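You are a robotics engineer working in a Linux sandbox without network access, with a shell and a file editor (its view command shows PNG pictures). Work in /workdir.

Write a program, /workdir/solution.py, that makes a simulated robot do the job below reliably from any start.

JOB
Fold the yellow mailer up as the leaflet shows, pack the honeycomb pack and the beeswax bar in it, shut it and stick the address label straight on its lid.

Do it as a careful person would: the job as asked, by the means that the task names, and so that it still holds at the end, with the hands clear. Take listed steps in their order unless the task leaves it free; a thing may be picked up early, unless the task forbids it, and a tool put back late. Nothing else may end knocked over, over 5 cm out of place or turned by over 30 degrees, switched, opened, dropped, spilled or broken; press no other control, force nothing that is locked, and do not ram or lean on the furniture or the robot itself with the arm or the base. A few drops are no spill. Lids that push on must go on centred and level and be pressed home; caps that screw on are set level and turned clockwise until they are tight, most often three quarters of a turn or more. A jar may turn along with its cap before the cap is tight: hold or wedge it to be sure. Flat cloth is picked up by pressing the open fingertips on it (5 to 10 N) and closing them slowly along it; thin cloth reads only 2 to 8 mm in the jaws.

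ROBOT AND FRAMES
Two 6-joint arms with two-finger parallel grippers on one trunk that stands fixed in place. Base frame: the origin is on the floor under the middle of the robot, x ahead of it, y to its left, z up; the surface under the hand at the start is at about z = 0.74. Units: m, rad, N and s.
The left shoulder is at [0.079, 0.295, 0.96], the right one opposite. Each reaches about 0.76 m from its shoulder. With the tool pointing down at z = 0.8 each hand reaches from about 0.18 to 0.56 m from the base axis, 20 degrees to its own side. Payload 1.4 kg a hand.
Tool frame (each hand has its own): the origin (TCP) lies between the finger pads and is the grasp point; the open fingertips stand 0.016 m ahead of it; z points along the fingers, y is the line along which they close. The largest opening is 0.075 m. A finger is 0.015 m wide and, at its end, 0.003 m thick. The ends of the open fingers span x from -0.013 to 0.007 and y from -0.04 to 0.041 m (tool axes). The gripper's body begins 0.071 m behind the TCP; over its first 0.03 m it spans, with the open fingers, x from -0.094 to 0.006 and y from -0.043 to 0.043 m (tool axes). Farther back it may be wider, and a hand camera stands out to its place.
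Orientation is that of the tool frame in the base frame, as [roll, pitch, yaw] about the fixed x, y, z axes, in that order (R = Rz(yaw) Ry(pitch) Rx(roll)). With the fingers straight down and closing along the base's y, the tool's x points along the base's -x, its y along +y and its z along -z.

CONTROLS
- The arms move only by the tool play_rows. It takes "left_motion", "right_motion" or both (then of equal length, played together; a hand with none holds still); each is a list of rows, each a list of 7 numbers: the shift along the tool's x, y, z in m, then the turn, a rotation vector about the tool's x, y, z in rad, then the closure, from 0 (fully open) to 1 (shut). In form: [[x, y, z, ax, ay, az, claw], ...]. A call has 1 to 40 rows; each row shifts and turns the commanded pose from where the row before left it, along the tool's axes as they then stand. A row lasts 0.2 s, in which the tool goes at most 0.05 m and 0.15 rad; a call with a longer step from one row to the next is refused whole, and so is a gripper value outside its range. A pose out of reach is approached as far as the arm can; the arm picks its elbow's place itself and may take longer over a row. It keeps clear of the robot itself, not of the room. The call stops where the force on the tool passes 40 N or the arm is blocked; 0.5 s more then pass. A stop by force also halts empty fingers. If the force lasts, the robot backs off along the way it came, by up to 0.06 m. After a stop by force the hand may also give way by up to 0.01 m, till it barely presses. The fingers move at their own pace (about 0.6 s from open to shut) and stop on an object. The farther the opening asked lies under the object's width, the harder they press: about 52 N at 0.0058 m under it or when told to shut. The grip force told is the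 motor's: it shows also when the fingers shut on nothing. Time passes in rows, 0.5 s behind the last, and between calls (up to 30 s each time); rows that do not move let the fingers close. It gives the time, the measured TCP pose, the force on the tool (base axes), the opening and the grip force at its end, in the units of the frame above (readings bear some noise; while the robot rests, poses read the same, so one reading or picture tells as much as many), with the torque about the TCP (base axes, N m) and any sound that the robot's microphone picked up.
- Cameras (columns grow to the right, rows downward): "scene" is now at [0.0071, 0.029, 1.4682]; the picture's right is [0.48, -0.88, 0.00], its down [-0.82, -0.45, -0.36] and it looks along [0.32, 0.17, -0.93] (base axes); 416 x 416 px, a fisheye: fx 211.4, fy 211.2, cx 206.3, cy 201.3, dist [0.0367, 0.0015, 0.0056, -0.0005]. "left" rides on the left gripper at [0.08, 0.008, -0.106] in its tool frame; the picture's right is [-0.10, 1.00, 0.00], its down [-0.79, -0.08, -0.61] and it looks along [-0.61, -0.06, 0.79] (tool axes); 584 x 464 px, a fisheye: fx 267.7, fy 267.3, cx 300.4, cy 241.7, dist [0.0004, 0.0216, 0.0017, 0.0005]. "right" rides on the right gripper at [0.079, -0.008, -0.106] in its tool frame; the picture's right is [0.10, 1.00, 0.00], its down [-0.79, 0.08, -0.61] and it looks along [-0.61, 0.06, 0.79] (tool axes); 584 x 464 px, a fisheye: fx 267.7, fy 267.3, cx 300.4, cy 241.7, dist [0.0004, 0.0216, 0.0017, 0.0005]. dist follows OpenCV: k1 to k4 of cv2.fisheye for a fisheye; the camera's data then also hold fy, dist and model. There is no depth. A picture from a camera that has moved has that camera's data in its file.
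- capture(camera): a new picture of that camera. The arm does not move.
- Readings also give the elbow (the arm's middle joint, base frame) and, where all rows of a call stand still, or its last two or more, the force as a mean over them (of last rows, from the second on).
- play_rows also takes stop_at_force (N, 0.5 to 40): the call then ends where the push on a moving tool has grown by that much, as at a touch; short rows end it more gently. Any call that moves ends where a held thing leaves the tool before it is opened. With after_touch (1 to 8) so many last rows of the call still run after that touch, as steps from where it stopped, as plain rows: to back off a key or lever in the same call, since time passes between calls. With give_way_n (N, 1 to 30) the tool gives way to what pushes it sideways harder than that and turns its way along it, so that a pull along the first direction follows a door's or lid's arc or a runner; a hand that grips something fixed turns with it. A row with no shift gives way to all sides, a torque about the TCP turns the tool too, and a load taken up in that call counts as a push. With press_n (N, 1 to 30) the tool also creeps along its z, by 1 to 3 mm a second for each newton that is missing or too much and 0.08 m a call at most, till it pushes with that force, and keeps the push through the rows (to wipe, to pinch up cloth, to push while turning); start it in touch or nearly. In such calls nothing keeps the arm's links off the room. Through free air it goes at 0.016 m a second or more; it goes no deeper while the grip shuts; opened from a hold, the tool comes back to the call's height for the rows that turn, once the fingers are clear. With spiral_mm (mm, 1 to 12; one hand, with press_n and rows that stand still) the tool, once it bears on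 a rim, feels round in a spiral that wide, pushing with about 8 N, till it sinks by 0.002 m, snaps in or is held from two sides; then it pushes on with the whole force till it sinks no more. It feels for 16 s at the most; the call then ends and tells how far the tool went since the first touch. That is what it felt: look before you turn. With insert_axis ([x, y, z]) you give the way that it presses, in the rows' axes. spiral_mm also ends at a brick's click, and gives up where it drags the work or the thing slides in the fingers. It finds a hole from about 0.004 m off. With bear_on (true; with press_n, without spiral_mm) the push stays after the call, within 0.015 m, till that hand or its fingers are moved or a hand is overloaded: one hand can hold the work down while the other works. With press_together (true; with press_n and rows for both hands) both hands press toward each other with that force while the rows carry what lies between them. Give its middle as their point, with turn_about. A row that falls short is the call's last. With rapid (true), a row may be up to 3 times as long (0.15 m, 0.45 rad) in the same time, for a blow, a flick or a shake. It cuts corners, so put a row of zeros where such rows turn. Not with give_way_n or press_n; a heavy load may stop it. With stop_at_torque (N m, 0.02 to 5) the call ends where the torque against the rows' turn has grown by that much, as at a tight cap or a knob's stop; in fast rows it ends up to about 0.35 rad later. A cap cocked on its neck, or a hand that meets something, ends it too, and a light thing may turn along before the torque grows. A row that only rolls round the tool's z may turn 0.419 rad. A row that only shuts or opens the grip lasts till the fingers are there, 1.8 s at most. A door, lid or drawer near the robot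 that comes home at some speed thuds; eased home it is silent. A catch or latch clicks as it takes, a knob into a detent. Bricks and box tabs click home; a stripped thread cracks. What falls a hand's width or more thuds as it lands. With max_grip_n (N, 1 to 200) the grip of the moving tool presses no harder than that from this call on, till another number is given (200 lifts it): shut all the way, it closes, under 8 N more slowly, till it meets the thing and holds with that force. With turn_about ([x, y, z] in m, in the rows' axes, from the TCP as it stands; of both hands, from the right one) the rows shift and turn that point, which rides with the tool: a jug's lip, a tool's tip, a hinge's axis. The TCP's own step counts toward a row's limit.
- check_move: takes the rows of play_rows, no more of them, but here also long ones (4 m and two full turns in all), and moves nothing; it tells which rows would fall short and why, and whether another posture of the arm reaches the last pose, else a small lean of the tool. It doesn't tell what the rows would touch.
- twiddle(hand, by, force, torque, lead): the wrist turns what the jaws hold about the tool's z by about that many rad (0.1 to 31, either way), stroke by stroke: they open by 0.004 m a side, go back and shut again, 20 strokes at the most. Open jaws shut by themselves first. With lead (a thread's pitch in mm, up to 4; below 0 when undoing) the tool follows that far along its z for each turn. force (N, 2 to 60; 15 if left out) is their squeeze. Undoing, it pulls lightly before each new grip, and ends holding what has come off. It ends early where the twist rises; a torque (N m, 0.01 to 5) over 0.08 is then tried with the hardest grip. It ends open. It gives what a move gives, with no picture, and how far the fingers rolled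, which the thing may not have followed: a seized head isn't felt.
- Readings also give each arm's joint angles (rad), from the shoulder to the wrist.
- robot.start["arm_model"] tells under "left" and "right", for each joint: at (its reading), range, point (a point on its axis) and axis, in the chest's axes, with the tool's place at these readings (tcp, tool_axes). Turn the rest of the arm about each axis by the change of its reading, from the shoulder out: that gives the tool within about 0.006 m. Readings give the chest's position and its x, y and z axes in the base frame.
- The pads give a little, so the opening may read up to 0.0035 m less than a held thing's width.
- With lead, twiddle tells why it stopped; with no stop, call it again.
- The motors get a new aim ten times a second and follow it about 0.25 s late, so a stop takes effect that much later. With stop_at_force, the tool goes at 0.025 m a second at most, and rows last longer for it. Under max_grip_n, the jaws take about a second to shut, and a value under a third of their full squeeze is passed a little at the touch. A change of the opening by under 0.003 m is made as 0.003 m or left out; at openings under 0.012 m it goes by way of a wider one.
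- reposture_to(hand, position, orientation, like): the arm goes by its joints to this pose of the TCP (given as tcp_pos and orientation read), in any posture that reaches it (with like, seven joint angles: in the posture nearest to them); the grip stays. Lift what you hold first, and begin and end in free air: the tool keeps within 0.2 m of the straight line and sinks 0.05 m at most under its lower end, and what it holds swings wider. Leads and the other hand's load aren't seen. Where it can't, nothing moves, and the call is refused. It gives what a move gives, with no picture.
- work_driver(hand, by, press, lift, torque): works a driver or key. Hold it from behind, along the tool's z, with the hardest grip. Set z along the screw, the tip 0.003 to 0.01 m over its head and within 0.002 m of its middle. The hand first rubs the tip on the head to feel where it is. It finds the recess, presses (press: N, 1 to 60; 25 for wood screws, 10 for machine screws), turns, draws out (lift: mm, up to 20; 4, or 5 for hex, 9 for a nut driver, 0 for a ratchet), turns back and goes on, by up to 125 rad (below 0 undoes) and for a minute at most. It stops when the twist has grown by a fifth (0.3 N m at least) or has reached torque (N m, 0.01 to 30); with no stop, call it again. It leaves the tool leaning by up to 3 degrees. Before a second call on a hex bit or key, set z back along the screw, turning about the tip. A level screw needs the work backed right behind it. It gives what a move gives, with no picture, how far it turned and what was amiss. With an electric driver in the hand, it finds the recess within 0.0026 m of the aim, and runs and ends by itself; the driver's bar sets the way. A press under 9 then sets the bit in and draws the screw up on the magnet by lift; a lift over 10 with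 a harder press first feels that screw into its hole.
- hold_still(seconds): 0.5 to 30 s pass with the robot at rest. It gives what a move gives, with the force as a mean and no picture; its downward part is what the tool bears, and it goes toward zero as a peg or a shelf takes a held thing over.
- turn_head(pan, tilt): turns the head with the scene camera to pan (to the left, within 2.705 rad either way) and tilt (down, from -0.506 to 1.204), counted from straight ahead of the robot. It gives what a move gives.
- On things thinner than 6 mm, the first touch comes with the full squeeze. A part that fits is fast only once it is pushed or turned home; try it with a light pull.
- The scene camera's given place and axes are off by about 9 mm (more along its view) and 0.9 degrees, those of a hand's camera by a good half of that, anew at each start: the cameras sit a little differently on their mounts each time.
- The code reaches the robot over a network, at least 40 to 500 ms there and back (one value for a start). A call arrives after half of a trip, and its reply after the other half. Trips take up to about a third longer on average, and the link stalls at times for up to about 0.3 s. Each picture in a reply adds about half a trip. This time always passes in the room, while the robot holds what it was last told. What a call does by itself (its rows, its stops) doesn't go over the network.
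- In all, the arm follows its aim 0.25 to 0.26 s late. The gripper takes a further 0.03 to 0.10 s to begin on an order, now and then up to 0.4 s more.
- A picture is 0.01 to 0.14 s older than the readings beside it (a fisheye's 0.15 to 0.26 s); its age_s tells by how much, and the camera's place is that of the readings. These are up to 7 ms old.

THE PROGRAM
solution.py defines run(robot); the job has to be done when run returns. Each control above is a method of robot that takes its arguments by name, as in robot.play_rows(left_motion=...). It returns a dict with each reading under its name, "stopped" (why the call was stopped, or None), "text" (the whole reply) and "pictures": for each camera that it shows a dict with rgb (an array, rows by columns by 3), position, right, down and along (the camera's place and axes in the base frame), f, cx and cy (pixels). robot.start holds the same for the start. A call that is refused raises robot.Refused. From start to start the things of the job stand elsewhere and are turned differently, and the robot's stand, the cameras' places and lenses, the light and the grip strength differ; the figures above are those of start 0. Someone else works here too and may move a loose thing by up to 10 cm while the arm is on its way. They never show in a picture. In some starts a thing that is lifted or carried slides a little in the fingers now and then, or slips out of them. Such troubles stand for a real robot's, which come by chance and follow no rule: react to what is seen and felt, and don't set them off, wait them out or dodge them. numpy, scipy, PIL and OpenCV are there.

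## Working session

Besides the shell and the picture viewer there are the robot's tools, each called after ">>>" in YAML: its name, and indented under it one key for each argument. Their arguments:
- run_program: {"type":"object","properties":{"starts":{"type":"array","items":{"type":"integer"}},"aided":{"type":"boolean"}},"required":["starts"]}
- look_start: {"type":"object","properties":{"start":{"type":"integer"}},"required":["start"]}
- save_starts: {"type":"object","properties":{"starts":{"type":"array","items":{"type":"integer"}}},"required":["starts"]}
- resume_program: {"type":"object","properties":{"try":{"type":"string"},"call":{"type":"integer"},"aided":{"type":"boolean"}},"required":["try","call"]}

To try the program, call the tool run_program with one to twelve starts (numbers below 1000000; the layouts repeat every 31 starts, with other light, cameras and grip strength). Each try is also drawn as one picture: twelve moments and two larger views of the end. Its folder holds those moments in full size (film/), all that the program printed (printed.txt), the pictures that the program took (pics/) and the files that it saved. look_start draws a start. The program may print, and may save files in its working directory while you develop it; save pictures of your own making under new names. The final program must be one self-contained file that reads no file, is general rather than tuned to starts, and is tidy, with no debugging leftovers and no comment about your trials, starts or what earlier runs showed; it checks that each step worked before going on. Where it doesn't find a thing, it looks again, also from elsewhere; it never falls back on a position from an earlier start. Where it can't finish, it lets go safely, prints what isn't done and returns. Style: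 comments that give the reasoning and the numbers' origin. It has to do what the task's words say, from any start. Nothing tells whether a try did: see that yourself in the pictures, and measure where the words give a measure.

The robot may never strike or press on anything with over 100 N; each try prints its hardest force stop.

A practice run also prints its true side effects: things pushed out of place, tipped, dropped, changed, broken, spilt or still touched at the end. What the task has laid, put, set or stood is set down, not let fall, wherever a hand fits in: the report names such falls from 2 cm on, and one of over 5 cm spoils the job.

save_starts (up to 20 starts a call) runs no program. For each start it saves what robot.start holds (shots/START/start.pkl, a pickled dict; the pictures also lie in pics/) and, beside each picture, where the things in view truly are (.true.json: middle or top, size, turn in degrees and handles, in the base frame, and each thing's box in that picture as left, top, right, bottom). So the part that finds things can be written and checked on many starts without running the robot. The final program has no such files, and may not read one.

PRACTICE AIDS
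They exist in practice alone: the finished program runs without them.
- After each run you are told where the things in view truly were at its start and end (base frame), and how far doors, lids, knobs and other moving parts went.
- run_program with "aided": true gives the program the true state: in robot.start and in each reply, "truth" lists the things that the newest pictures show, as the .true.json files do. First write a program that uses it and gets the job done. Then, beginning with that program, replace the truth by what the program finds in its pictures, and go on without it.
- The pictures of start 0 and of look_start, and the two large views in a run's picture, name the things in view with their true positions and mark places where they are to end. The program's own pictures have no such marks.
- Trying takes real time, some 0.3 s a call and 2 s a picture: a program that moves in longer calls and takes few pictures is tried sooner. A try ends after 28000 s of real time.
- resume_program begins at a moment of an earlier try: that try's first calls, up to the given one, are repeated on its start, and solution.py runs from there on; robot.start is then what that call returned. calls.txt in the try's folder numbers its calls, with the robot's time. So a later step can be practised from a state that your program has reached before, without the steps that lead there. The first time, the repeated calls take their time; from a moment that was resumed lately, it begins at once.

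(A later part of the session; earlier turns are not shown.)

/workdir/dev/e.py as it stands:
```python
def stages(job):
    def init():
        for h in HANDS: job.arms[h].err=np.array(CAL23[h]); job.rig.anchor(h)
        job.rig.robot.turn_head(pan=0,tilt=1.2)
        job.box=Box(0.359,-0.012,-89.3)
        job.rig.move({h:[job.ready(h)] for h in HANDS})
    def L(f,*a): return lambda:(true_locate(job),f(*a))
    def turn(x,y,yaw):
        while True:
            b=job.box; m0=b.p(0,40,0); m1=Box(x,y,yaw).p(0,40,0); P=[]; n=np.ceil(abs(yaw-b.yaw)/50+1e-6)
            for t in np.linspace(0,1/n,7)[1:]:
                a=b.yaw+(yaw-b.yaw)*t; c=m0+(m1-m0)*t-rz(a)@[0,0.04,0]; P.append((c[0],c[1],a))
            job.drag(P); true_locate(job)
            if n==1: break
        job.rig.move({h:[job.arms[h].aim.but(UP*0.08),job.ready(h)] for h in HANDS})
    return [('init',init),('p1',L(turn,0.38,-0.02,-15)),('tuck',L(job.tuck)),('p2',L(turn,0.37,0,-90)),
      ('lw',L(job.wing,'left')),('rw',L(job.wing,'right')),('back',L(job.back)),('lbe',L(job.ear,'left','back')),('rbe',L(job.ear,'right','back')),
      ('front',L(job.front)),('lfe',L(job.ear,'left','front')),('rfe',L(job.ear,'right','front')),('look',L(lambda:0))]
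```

```bash
cd /workdir; ls; wc -l dev/*.py; cat dev/mk.py
```

```text
__pycache__
blank.png
dev
m_scene.png
pics
runs
shots
solution.py
start0
tab.py
v.png
v2.png
   31 dev/base0.py
   49 dev/cal0.py
   13 dev/cal1.py
   41 dev/dry.py
   18 dev/e.py
   72 dev/fit0.py
   17 dev/kfit.py
   15 dev/kfit2.py
   11 dev/mk.py
   79 dev/p_box.py
  296 dev/p_core.py
  213 dev/p_ops.py
   45 dev/util.py
   89 dev/view.py
   84 dev/x_dev.py
 1073 total
"""mk.py FROM TO [RUN [STATE]] : build dev solution running stages FROM..TO, resuming from RUN's state"""
import sys,re,glob,base64,pickle,os
os.chdir('/workdir/dev')
src=''.join(open(f).read() for f in('p_core.py','p_box.py','p_see.py','p_ops.py','x_dev.py','e.py') if os.path.exists(f))
names=re.findall(r"\('(\w+)',",src[src.rindex('return [('):])
run=names[names.index(sys.argv[1]):names.index(sys.argv[2])+1]
state=None;model=None
if len(sys.argv)>3:
    d=glob.glob(f'/workdir/runs/{int(sys.argv[3]):03d}_*')[0];b=open(f'{d}/state_{sys.argv[4] if len(sys.argv)>4 else sys.argv[1]}.pkl','rb').read();state=base64.b64encode(b).decode()
    print('resume',os.path.basename(d),'call',pickle.loads(b)['calls']);model=pickle.load(open('/workdir/shots/23/start.pkl','rb'))['arm_model']
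open('../solution.py','w').write(src+f'\nRUN={run}\nSTATE={state!r}\nMODEL={model!r}\n')
```

```bash
cd /workdir/dev; cat p_core.py
```

```text
import time

import cv2
import numpy as np
from scipy.ndimage import map_coordinates
from scipy.optimize import least_squares
from scipy.spatial import ConvexHull, cKDTree
from scipy.spatial.transform import Rotation

HANDS = ("left", "right")
TABLE = 0.74
UP = np.array([0.0, 0.0, 1.0])


def unit(v):
    v = np.asarray(v, float)
    return v / np.linalg.norm(v)


def rot(v):
    """Rotation matrix of a rotation vector (Rodrigues)."""
    return cv2.Rodrigues(np.asarray(v, float))[0]


def rotvec(R):
    return Rotation.from_matrix(R).as_rotvec()


def rx(deg):
    return rot([np.radians(deg), 0, 0])


def ry(deg):
    return rot([0, np.radians(deg), 0])


def rz(deg):
    return rot([0, 0, np.radians(deg)])


def cross(a, b):
    return np.array([a[1] * b[2] - a[2] * b[1], a[2] * b[0] - a[0] * b[2], a[0] * b[1] - a[1] * b[0]])


DOWN = np.diag([-1.0, 1.0, -1.0])
TIP = np.array([0.0, 0.0, 0.016])
JOINTS = [0, 1, 3, 4, 5, 6]
STIFFNESS = np.array([250, 300, 250, 12, 12, 9.0])


def skin(corners, spacing):
    """Points all over the convex hull of some corners, about spacing apart."""
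    corners, points = np.array(corners, float), []
    for a, b, c in corners[ConvexHull(corners).simplices]:
        n = int(max(np.linalg.norm(b - a), np.linalg.norm(c - a), np.linalg.norm(c - b)) / spacing) + 1
        points += [a + (b - a) * i / n + (c - a) * j / n for i in range(n + 1) for j in range(n + 1 - i)]
    points = np.array(points)
    return points[np.unique(np.round(points / spacing), axis=0, return_index=True)[1]]


def block(xs, ys, zs):
    return np.array([[x, y, z] for x in xs for y in ys for z in zs], float)


def tube(a, b, radius, rings):
    u = unit(cross(b - a, [0.3, 0.5, 0.8]))
    v = cross(unit(b - a), u)
    turn = np.arange(10)[:, None] * np.pi / 5
    return (np.linspace(a, b, rings)[:, None] + radius * (np.cos(turn) * u + np.sin(turn) * v)).reshape(-1, 3)


# The hand's shape in tool axes. A finger is a triangular blade: straight on the camera's side, sloping by 45 degrees on
# the other, 3 mm thick at its end. Behind it come the gripper's body, its motor and the camera on a stalk.
BLADE = np.r_[skin(np.r_[block((6, -6), (0, 3), (16,)), block((6,), (0, 22), (-55,)), block((-60,), (0, 24), (-35, -55))], 6),
              skin(np.r_[block((6,), (0, 22), (-55, -71)), block((-60,), (0, 24), (-35,)), block((-100,), (0, 28), (-45, -71))], 10)] / 1000
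PALM = np.r_[skin(block((-94, 6), (-43, 43), (-101, -71)), 12), tube(np.array([-44, 0, -101]), np.array([-44, 0, -200]), 33, 7),
             tube(np.array([-10, 0, -100]), np.array([80, 0, -122]), 12, 8), skin(block((68, 98), (-22, 22), (-136, -104)), 10)] / 1000


class Arm:
    """One arm's kinematics, as read and as it truly stands."""

    def __init__(self, name, start):
        m = start["arm_model"][name]
        self.name = name
        chest = np.array(start["chest position"])
        self.at = np.array(m["at"])[JOINTS]
        self.range = np.array(m["range"])[JOINTS]
        self.point = np.array(m["point"])[JOINTS] + chest
        self.axis = np.array([unit(m["axis"][j]) for j in JOINTS])
        self.tcp = np.array(m["tcp"]) + chest
        self.tool = Rotation.from_matrix(np.array(m["tool_axes"]).T).as_matrix()
        # errors: 6 joint offsets, foot turn and shift, camera mount turn and shift
        self.err = np.zeros(18)
        self.aim = None
        self.miss = 0.0
        self.read(start)
        self.sync()
        self.q_home = self.q

    def read(self, reply):
        n = self.name
        self.q = np.array(reply[n + "_joint angles"])[JOINTS]
        self.p = np.array(reply[n + "_tcp_pos"])
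        self.R = Rotation.from_euler("xyz", reply[n + "_orientation"]).as_matrix()
        self.force = np.array(reply.get(n + "_mean force", reply[n + "_wrist_force"]))
        self.width = reply[n + "_grip_width"]

    def sync(self):
        self.cmd = (self.p, self.R)
        self.aim = Aim(*self.pose(), self.aim.claw if self.aim else 0.0)
        self.q_goal = self.q

    def chain(self, q):
        R, t = np.eye(3), np.zeros(3)
        axes, points = [], []
        for j in range(6):
            a, p = R @ self.axis[j], R @ self.point[j] + t
            axes.append(a)
            points.append(p)
            Q = rot(a * (q[j] - self.at[j]))
            R, t = Q @ R, Q @ (t - p) + p
        return R @ self.tcp + t, R @ self.tool, np.array(axes), np.array(points)

    def true_chain(self, q, err=None):
        err = self.err if err is None else err
        p, R, axes, points = self.chain(q + err[:6])
        F, foot = rot(err[6:9]), self.point[0]
        return F @ (p - foot) + foot + err[9:12], F @ R, axes @ F.T, (points - foot) @ F.T + foot + err[9:12]

    def exact_q(self):
        """Joint angles refined by the pose reading, which has more digits."""
        p, R, axes, points = self.chain(self.q)
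        J = np.vstack([np.cross(axes, p - points).T, axes.T * 0.1])
        e = np.r_[self.p - p, rotvec(self.R @ R.T) * 0.1]
        return self.q + np.linalg.solve(J.T @ J + 1e-4 * np.eye(6), J.T @ e)

    def pose(self):
        """True place of the shut fingertips and the tool's axes."""
        p, R = self.true_chain(self.exact_q())[:2]
        return p + R @ TIP, R

    def solve(self, tip, R, q):
        """Joint angles for a true pose, and how far they miss it."""
        p = tip - R @ TIP
        for _ in range(40):
            pq, Rq, axes, points = self.true_chain(q)
            e = np.r_[p - pq, rotvec(R @ Rq.T) * 0.2]
            miss = np.linalg.norm(e)
            if miss < 2e-5:
                break
            J = np.vstack([np.cross(axes, pq - points).T, axes.T * 0.2])
            step = np.linalg.solve(J.T @ J + 1e-5 * np.eye(6), J.T @ e)
            step *= min(1.0, 0.4 / np.abs(step).max())
            new = np.clip(q + step, self.range[:, 0] + 0.01, self.range[:, 1] - 0.01)
            if np.abs(new - q).max() < 1e-5:
                break
            q = new
        return q, miss

    def posture(self, aim):
        """The joint angles for an aim; None unless there is room to spare at the joints and the elbow is not yet straight."""
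        # the fourth joint lies about 0.25 m behind the fingertips, which rules most poses out at once
        if np.linalg.norm(aim.tip() + aim.R @ [-0.044, 0, -0.256] - self.point[1]) > 0.55:
            return None
        q, miss = self.solve(aim.tip(), aim.R, self.q_home)
        points = self.chain(q)[3]
        spare = np.minimum(q - self.range[:, 0], self.range[:, 1] - q).min()
        return q if miss < 1e-3 and spare > 0.08 and np.linalg.norm(points[3] - points[1]) < 0.497 else None

    def reaches(self, aims):
        return all(self.posture(aim) is not None for aim in aims)

    def shape(self, aim, q=None):
        """Points on the hand, the wrist and the forearm."""
        q = self.solve(aim.tip(), aim.R, self.q_home)[0] if q is None else q
        p, R, axes, at = self.true_chain(q)
        finger = BLADE + [0, 0.0375 * (1 - aim.claw), 0]
        return np.r_[np.r_[finger, finger * [1, -1, 1], PALM] @ R.T + p, tube(at[3] - 0.038 * axes[3], at[3] + 0.038 * axes[3], 0.033, 5),
                     tube(at[4] - 0.07 * axes[4], at[4] + 0.02 * axes[4], 0.03, 6), tube(at[3], at[2] + 0.04 * UP, 0.03, 14)]

    def row(self, aim):
        """The row that takes the commanded pose to an aim."""
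        self.q_goal, miss = self.solve(aim.tip(), aim.R, self.q_goal)
        self.miss = max(self.miss, miss)
        axes, points = self.true_chain(self.q_goal)[2:]
        p, R = self.chain(self.q_goal + np.cross(axes, aim.p - points) @ aim.push / STIFFNESS)[:2]
        p0, R0 = self.cmd
        shift, turn = R0.T @ (p - p0), rotvec(R0.T @ R)
        # a row that would be too long is cut to the limit; the next one makes up for it
        part = 1 / max(1, np.linalg.norm(shift) / 0.0495, np.linalg.norm(turn) / 0.149)
        self.cmd, self.aim = (p0 + R0 @ shift * part, R0 @ rot(turn * part)), aim
        return [float(v) for v in np.r_[shift * part, turn * part, aim.claw]]

    def where(self):
        """True place of the tool point that the last aim was about."""
        tip, R = self.pose()
        return tip + R @ (self.aim.at - TIP)


class Aim:
    """Where a point of the tool (at) is to be, the tool's axes, the closure and the force it is to exert."""

    def __init__(self, p, R, claw, at=TIP, push=(0, 0, 0)):
        self.p, self.R, self.claw = np.asarray(p, float), R, float(claw)
        self.at, self.push = np.asarray(at, float), np.asarray(push, float)

    def tip(self):
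        return self.p + self.R @ (TIP - self.at)

    def but(self, shift=0.0, **changes):
        values = dict(p=self.p + shift, R=self.R, claw=self.claw, at=self.at, push=self.push)
        return Aim(**{**values, **changes})

    def toward(self, other, t):
        p = self.p + self.R @ (other.at - self.at)
        R = self.R @ rot(rotvec(self.R.T @ other.R) * t)
        return Aim(p + (other.p - p) * t, R, other.claw, other.at, self.push + (other.push - self.push) * t)


class Rig:
    def __init__(self, robot):
        self.robot = robot
        self.reply = robot.start
        self.arms = {h: Arm(h, robot.start) for h in HANDS}

    def note(self, reply):
        self.reply = reply
        for arm in self.arms.values():
            arm.read(reply)
        return reply

    def anchor(self, hand):
        """Rows are relative; an absolute order to stay put tells what the commanded pose is."""
        arm = self.arms[hand]
        p, R = arm.p, arm.R
        try:
            self.note(self.robot.reposture_to(hand=hand, position=p.tolist(), like=list(self.reply[hand + "_joint angles"]),
                                              orientation=Rotation.from_matrix(R).as_euler("xyz").tolist()))
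        except self.robot.Refused:
            pass
        arm.sync()
        arm.cmd = (p, R)

    def move(self, paths, step=0.035, turn=0.12, rest=0, **options):
        """paths: {hand: [Aim, ...]}, equally long; straight lines between."""
        arms = [self.arms[h] for h in paths]
        rows = {h: [] for h in paths}
        for goals in zip(*paths.values()):
            starts = [a.aim for a in arms]
            n = 1
            for s, g in zip(starts, goals):
                n = max(n, np.linalg.norm(g.tip() - s.tip()) / step, np.linalg.norm(rotvec(s.R.T @ g.R)) / turn,
                        np.linalg.norm(g.push - s.push) / 3)
            n = int(np.ceil(n - 1e-6))
            for a, s, g in zip(arms, starts, goals):
                rows[a.name] += [a.row(s.toward(g, (i + 1) / n)) for i in range(n)]
        for a in arms:
            if a.miss > 0.002:
                print("out of reach", a.name, np.round(a.aim.p * 1000), round(a.miss, 4), np.degrees(a.q_goal))
            a.miss = 0.0
            rows[a.name] += [[0.0] * 6 + [a.aim.claw]] * rest
        for i in range(0, len(rows[arms[0].name]), 40):
            reply = self.note(self.robot.play_rows(**{h + "_motion": r[i:i + 40] for h, r in rows.items()}, **options))
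            if reply["stopped"] or "out of reach" in reply["text"]:
                print("stopped:", reply["stopped"], [l for l in reply["text"].split("\n") if "out of reach" in l])
                for a in arms:
                    self.anchor(a.name)
                return False
        return True

    def go(self, hand, *path, **options):
        return self.move({hand: path}, **options)

    def wait(self, seconds):
        self.note(self.robot.hold_still(seconds=seconds))


def tool(jaws, camera, lean=0.0, pitch=0.0):
    """Tool axes: fingers down, closing along jaws, the camera on the given side; the tips are then swung
    away from the camera by pitch and toward jaws by lean (degrees)."""
    x = cross(UP, jaws)
    x = unit(x) * np.sign(x @ camera)
    R = np.c_[x, cross(-UP, x), -UP]
    return rot(cross(-UP, unit(jaws)) * np.radians(lean)) @ rot(cross(UP, x) * np.radians(pitch)) @ R


def fingertip(R, toward, opening):
    """The tool point at the gripping face's end, on the finger that lies toward this direction. It is the corner
    on the camera's side, which is lowest when the tips swing away from the camera."""
    return TIP + [0.006, np.sign(R[:, 1] @ toward) * opening / 2000, 0]


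def claw(opening):
    """The closure for an opening in mm."""
    return 1 - opening / 75
```

```bash
cd /workdir/dev; cat p_box.py; cat p_ops.py
```

```text
# The blank as it lies flat, in mm: x to its right, y toward the lid, origin in the middle of the floor.
# Each panel: its parent, a point of its crease, the way it points from there, and its outline.
CARD = 2.6
PANELS = {
    "floor": (None, (0, 0), (0, 1), [(-98, -59), (98, -59), (98, 59), (-98, 59)]),
    "front": ("floor", (0, -59), (0, -1), [(-94.7, -59), (-94.7, -116.5), (94.7, -116.5), (94.7, -59)]),
    "back": ("floor", (0, 59), (0, 1), [(94.7, 59), (94.7, 117), (-94.7, 117), (-94.7, 59)]),
    "lid": ("back", (0, 117), (0, 1), [(87, 117), (87, 231.7), (-87, 231.7), (-87, 117)]),
    "tuck": ("lid", (0, 231.7), (0, 1), [(82.5, 231.7), (82.5, 262), (80, 274), (74, 281), (64, 284), (-64, 284),
                                         (-74, 281), (-80, 274), (-82.5, 262), (-82.5, 231.7)]),
}
SIDE_PANELS = {
    "front ear": ("front", (94.7, -88), [(94.7, -114.8), (123, -113.2), (148.5, -100), (148.5, -62), (94.7, -62)]),
    "back ear": ("back", (94.7, 88), [(94.7, 62), (148.5, 62), (148.5, 100), (123, 113.2), (94.7, 114.8)]),
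    "wing": ("lid", (87, 188), [(87, 119.5), (100, 123.5), (110, 131), (122, 146), (135.5, 168), (135.5, 209), (87, 225.5)]),
    "outer": ("floor", (98, 0), [(98, -60.5), (156, -60.5), (156, 60.5), (98, 60.5)]),
    "top": ("outer", (156, 0), [(156, -56.5), (163, -56.3), (163, 56.3), (156, 56.5)]),
    "inner": ("top", (163, 0), [(163, -56.3), (218, -53.5), (218, 53.5), (163, 56.3)]),
}
SIGN = {"left": -1, "right": 1}
for _side, _s in SIGN.items():
    for _name, (_parent, _at, _outline) in SIDE_PANELS.items():
        PANELS[f"{_side} {_name}"] = (f"{_side} {_parent}" if _parent in SIDE_PANELS else _parent, (_s * _at[0], _at[1]), (_s, 0),
                                      [(_s * x, y) for x, y in _outline[::_s]])
FACES = {name: skin([(x, y, z) for x, y in panel[3] for z in (-0.1, 0.1)], 5) for name, panel in PANELS.items()}


class Box:
    """Where the mailer is and how far each crease is folded (degrees)."""

    def __init__(self, x, y, yaw, angles=None):
        self.x, self.y, self.yaw = x, y, yaw
        self.angles = dict.fromkeys(PANELS, 0.0) if angles is None else dict(angles)

    @property
    def R(self):
        return rz(self.yaw)

    def p(self, x, y, z):
        """A place given in the mailer's axes (mm over the table), in the base frame."""
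        return np.array([self.x, self.y, TABLE]) + self.R @ np.array([x, y, z], float) / 1000

    def local(self, p):
        return self.R.T @ (p - [self.x, self.y, TABLE]) * 1000

    def frames(self, angles=None):
        """For each panel the turn and shift that take the flat card's middle plane to the mailer's axes."""
        angles = {**self.angles, **(angles or {})}
        frames = {"floor": (np.eye(3), np.array([0, 0, CARD / 2]))}
        for name, (parent, at, out, _) in PANELS.items():
            if parent:
                R, t = frames[parent]
                Q, at = rot(np.array([out[1], -out[0], 0]) * np.radians(angles[name])), np.array([*at, 0])
                frames[name] = (R @ Q, t + R @ (at - Q @ at))
        return frames

    def on(self, name, point, angles=None):
        """A point of a panel (as given on the flat blank) and the panel's axes, in the base frame."""
        R, t = self.frames(angles)[name]
        return self.p(*(R @ np.array(point, float) + t)), self.R @ R

    def standing(self, angles=None):
        """Points on all the card that stands clear of the table."""
        points = np.vstack([FACES[name] @ R.T + t for name, (R, t) in self.frames(angles).items()])
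        return points[points[:, 2] > 12] @ self.R.T / 1000 + self.p(0, 0, 0)

    def spots(self):
        """Places (mailer's axes) where a fingertip can press: on card that lies flat, away from edges and from what stands."""
        frames = self.frames()
        flat = [np.array(panel[3], np.float32) for name, panel in PANELS.items() if frames[name][0][2, 2] > 0.99]
        spots = np.array([(x, y, CARD) for x in range(-210, 211, 15) for y in range(-105, 280, 15)
                          if any(cv2.pointPolygonTest(outline, (x, y), True) > 11 for outline in flat)])
        standing = self.standing()
        if len(standing):
            tree = cKDTree((standing - self.p(0, 0, 0)) @ self.R[:, :2] * 1000)
            spots = spots[tree.query(spots[:, :2])[0] > 70]
        return spots


OTHER = {"left": "right", "right": "left"}
SETTLE = 7.0
SLIDING = 0.5
X, Y = np.array([1.0, 0, 0]), np.array([0, 1.0, 0])
PLATFORM = skin(block((0.1, 0.14), (-0.4, 0.4), (0.85, 0.9)), 0.015)


def gap(points, tree):
    return min(tree.query(points, distance_upper_bound=0.04)[0].min(), 0.04)


class Job:
    def __init__(self, robot):
        self.rig = Rig(robot)
        self.arms = self.rig.arms
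        self.box = None
        self.tag = ""
        self.edge = 0.25
        self.things = np.zeros((0, 3))

    def ready(self, hand):
        return Aim([0.33, -SIGN[hand] * 0.3, TABLE + 0.16], DOWN, 0)

    def park(self, *hands):
        """Back out of the work, up to where nothing stands, then aside."""
        for hand in hands or HANDS:
            aim = self.arms[hand].aim.but(push=np.zeros(3))
            out = aim.but(-aim.R[:, 2] * 0.015 + UP * 0.03)
            self.rig.go(hand, aim, out, out.but(UP * max(0, TABLE + 0.11 - out.p[2])), self.ready(hand).but(claw=aim.claw), step=0.045, turn=0.14)

    def pitched(self, hand, make, least):
        """The least pitch from least on at which the arm reaches all the aims that make(pitch) gives."""
        for pitch in range(least, 51, 3):
            if self.arms[hand].reaches(make(pitch)):
                return pitch
        print("no pitch reaches", hand, self.tag)
        return least

    def hold(self, hand, spots, work, folds, force=18):
        """Pin the card to the table at one of some spots, leaning so as to leave room for the other hand's aims (work)
        and for the card on its way (folds)."""
        arm, other = self.arms[hand], self.arms[OTHER[hand]]
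        hard = cKDTree(np.vstack([other.shape(aim) for aim in work] + [PLATFORM, self.things]))
        card = cKDTree(np.vstack([self.box.standing(angles) for angles in [None] + folds] + [PLATFORM]))
        poses = []
        for i, spot in enumerate(spots):
            for yaw in range(-120, 121, 20):
                for pitch in (0, 15, 30, 42):
                    for lean in (0, -15, 15, -30, 30, -42, 42):
                        R = tool(rz(yaw) @ Y, rz(yaw) @ -X, lean, pitch)
                        tilt = np.degrees(np.arccos(-R[2, 2]))
                        if tilt < 51:
                            poses.append((tilt + 8 * i, Aim(self.box.p(*spot, CARD), R, 1, TIP + [0.006, -0.003 * np.sign(R[2, 1]), 0])))
        best = (-1, None)
        for _, aim in sorted(poses, key=lambda pose: pose[0]):
            q = arm.posture(aim)
            if q is None:
                continue
            points = arm.shape(aim, q)
            room = gap(points, hard) / 0.025
            if room > best[0]:
                high = np.linalg.norm(points - aim.p, axis=1) > 0.06
                room = min(room, gap(points, card) / 0.011, (points[high, 2].min() - TABLE) / 0.02)
                if room > best[0]:
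                    best = (room, aim)
            if best[0] >= 1:
                break
        aim = best[1]
        print("hold", round(best[0], 2), self.box.local(aim.p), aim.R[:, 2], aim.R[:, 0])
        self.rig.go(hand, aim.but(UP * 0.11), aim.but(UP * 0.01))
        self.rig.go(hand, aim, aim.but(push=-UP * force), step=0.01, rest=1)
        self.show("hold", hand)

    def touch(self, hand, force=4.0):
        arm = self.arms[hand]
        for _ in range(12):
            if arm.force[2] >= force:
                break
            self.rig.go(hand, arm.aim.but(-UP * np.clip((force - arm.force[2]) / 3000, 0.0005, 0.001)), rest=1)

    def catch(self, hand, inward, push=4.0):
        arm = self.arms[hand]
        for _ in range(12):
            up, along = arm.force[2], -arm.force @ inward
            if along > push and up < 0.6 * along:
                break
            self.rig.go(hand, arm.aim.but(inward * (0.0025 if along < push else 0) + UP * np.clip((up - 1.5) / 4, -0.5, 1.2) / 1000), rest=1)

    def lift_edge(self, hand, start, inward):
        """Set the finger on the table just outside a panel's edge and slide it against that edge."""
        self.rig.go(hand, start.but(UP * 0.11), start.but(UP * 0.012))
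        self.rig.go(hand, start, step=0.006, rest=1)
        self.touch(hand)
        self.show("touch", hand)
        self.catch(hand, inward)
        self.show("catch", hand)

    def fold_flat(self, hand, name, station, length, angle, camera, pitch, spots):
        box, arm = self.box, self.arms[hand]
        _, at, out, _ = PANELS[name]
        hinge = box.p(*(np.array(at) * np.abs(out) + station * np.abs(out[::-1])), CARD / 2)
        out, camera, near, push = box.R @ [*out, 0], box.R @ camera, length - 12, 7.0

        def arc(angle, radius, push=0.0, tilt=None):
            R = tool(-out, camera, 10, pitch if tilt is None else tilt)
            c, s = np.cos(np.radians(angle)), np.sin(np.radians(angle))
            along, normal = out * c + UP * s, out * s - UP * c
            return Aim(hinge + (along * radius + normal * (CARD / 2 if angle > 45 else 0.3)) / 1000, R, claw(30), fingertip(R, out, 30), -along * push)

        marks = [(0, length + 4), (45, length), (90, near), (130, near), (angle, near)]
        pitch = self.pitched(hand, lambda t: [arc(*mark, tilt=t) for mark in marks], pitch)
        self.hold(OTHER[hand], spots, [arc(*mark) for mark in marks], [{name: a} for a in np.linspace(0, angle, 16)])
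        self.lift_edge(hand, arc(0, length + 4), -out)
        self.rig.go(hand, arm.aim.but(p=arm.where(), push=-out * push), *[arc(a, length - 1, push) for a in range(5, 41, 5)], step=0.01)
        self.show("raised", hand)
        box.angles[name] = angle
        self.rig.go(hand, arc(50, length - 4, 3), arc(60, length - 8), *[arc(a, near) for a in np.linspace(70, angle, 8)], step=0.012)
        self.show("folded", hand)
        self.rig.wait(SETTLE)
        box.angles[name] = 0.6 * angle
        self.rig.go(hand, *[arc(a, near + 2) for a in np.linspace(angle - 10, 0.6 * angle - 25, 5)], step=0.02)
        self.show("free", hand)
        self.rig.go(hand, arm.aim.but(UP * 0.04))
        self.park(hand, OTHER[hand])

    def drag(self, poses, force=8.0):
        """Slide the blank through some poses. One hand's fingertips cannot turn it, so both hands press, far apart."""
        box = self.box
        poses = [Box(*pose, box.angles) for pose in [(box.x, box.y, box.yaw)] + poses]
        spots = box.spots()
        tracks = np.array([spots @ b.R.T / 1000 + b.p(0, 0, 0) for b in poses])
        fit = tracks[..., 0].min(0) > self.edge + 0.025
        cost = {}
        for hand, arm in self.arms.items():
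            reach = np.linalg.norm((tracks - arm.point[0])[..., :2], axis=2)
            cost[hand] = np.where(fit & (reach.min(0) > 0.27), np.maximum(reach.max(0) - 0.46, 0) ** 2 * 8, 9)
        apart = (tracks[:, :, None, 1] - tracks[:, None, :, 1]).min(0)
        score = np.minimum(apart, 0.2) - 0.1 * apart - cost["left"][:, None] - cost["right"]
        chosen = dict(zip(HANDS, np.unravel_index(np.argmax(score), score.shape)))
        paths = {}
        for hand in HANDS:
            track = tracks[:, chosen[hand]]
            make = lambda pitch: [Aim(p, tool(SIGN[hand] * Y, -X, 15, pitch), 1, TIP + [0.006, -0.003 * SIGN[hand], 0]) for p in track]
            paths[hand] = make(self.pitched(hand, make, 0))
        self.rig.move({h: [p[0].but(UP * 0.11), p[0].but(UP * 0.01)] for h, p in paths.items()})
        self.rig.move({h: [p[0], p[0].but(push=-UP * force)] for h, p in paths.items()}, step=0.01)
        self.show("press", *HANDS)
        # the table's friction is fed forward, or the soft arms would trail by a centimetre or two
        pull = lambda a, b: b.but(push=(-UP + SLIDING * (b.p - a.p) / max(np.linalg.norm(b.p - a.p), 0.001)) * force)
        self.rig.move({h: [pull(a, b) for a, b in zip(p, p[1:])] for h, p in paths.items()}, step=0.012, rest=1)
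        self.box = poses[-1]
        self.show("dragged", *HANDS)
        self.rig.move({h: [p[-1].but(push=-UP * force), p[-1], p[-1].but(UP * 0.03)] for h, p in paths.items()})

    def tuck(self):
        self.fold_flat("left", "tuck", -20, 52.3, 172, -X, 10, [(0, 128), (30, 128), (60, 128)])

    def wing(self, side):
        s = SIGN[side]
        self.fold_flat(side, side + " wing", 182, 48.5, 172, -Y, 15, [(-s * 40, 165), (-s * 60, 165), (-s * 55, 135)])

    def front(self):
        self.fold_flat("left", "front", -40, 57.5, 155, -X, 25, [(20, 15), (45, 15), (65, 10)])

    def back(self):
        box = self.box
        grip = tool(X, -Y, 0, 20)
        zigzag = lambda back: {"back": back, "lid": -back * 2 / 3}

        def aim(back, opening, lift=0.0):
            p, R = box.on("lid", (-87, 182, 15 + lift), zigzag(back))
            return Aim(p, R @ grip, claw(opening))

        self.hold("right", [(20, -25), (50, -25), (50, -40)], [aim(b, 40) for b in range(0, 151, 30)], [zigzag(b) for b in range(0, 151, 10)])
        self.rig.go("left", aim(0, 40, 100), aim(0, 40))
        self.rig.go("left", aim(0, 0), max_grip_n=20)
        self.show("pinched", "left")
        for back in range(30, 151, 30):
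            box.angles.update(zigzag(back))
            self.rig.go("left", aim(back - 20, 0), aim(back - 10, 0), aim(back, 0), step=0.012)
            self.show("z", "left")
        self.rig.wait(SETTLE)
        box.angles.update(zigzag(90))
        self.rig.go("left", *[aim(b, 0) for b in (135, 120, 105, 90)], step=0.015)
        self.rig.go("left", aim(90, 40), max_grip_n=200)
        self.show("free", "left")
        self.rig.go("left", self.arms["left"].aim.but(-self.arms["left"].aim.R[:, 2] * 0.04))
        self.park("left", "right")

    def ear(self, side, wall):
        box, s, w, name = self.box, SIGN[side], 1 if wall == "back" else -1, f"{side} {wall} ear"

        def aim(angle, lift=0.0):
            t = np.clip((angle - 40) / 90, 0, 1)
            R = tool(-s * X, -Y, 18, 10 + 38 * t) if w > 0 else tool(-Y, s * X, 20 * t, 18)
            a, radius = np.radians(angle), 38 + (6 * t if w < 0 else 0)
            return Aim(box.p(s * (94.7 + radius * np.cos(a)), w * (59 - radius * np.sin(a)), 30 - 12 * t + lift), box.R @ R, 1)

        last = 140 if w > 0 else 148
        self.hold(OTHER[side], [(-s * 40, -5), (-s * 62, -5), (-s * 62, 15), (-s * 62, -25)], [aim(a) for a in (-40, 40, 90, last)], [])
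        self.rig.go(side, aim(-40, 90), aim(-40))
        for angle in np.linspace(20, last, 4):
            self.rig.go(side, *[aim(a) for a in (angle - 30, angle - 15, angle)], step=0.01)
            box.angles[name] = angle + 15
            self.show("ear", side)
        self.rig.wait(SETTLE)
        self.show("held", side)
        box.angles[name] = 93
        self.rig.go(side, *[aim(a) for a in range(120, 39, -20)], step=0.015)
        self.rig.go(side, aim(40, 40))
        self.park(side, OTHER[side])
```

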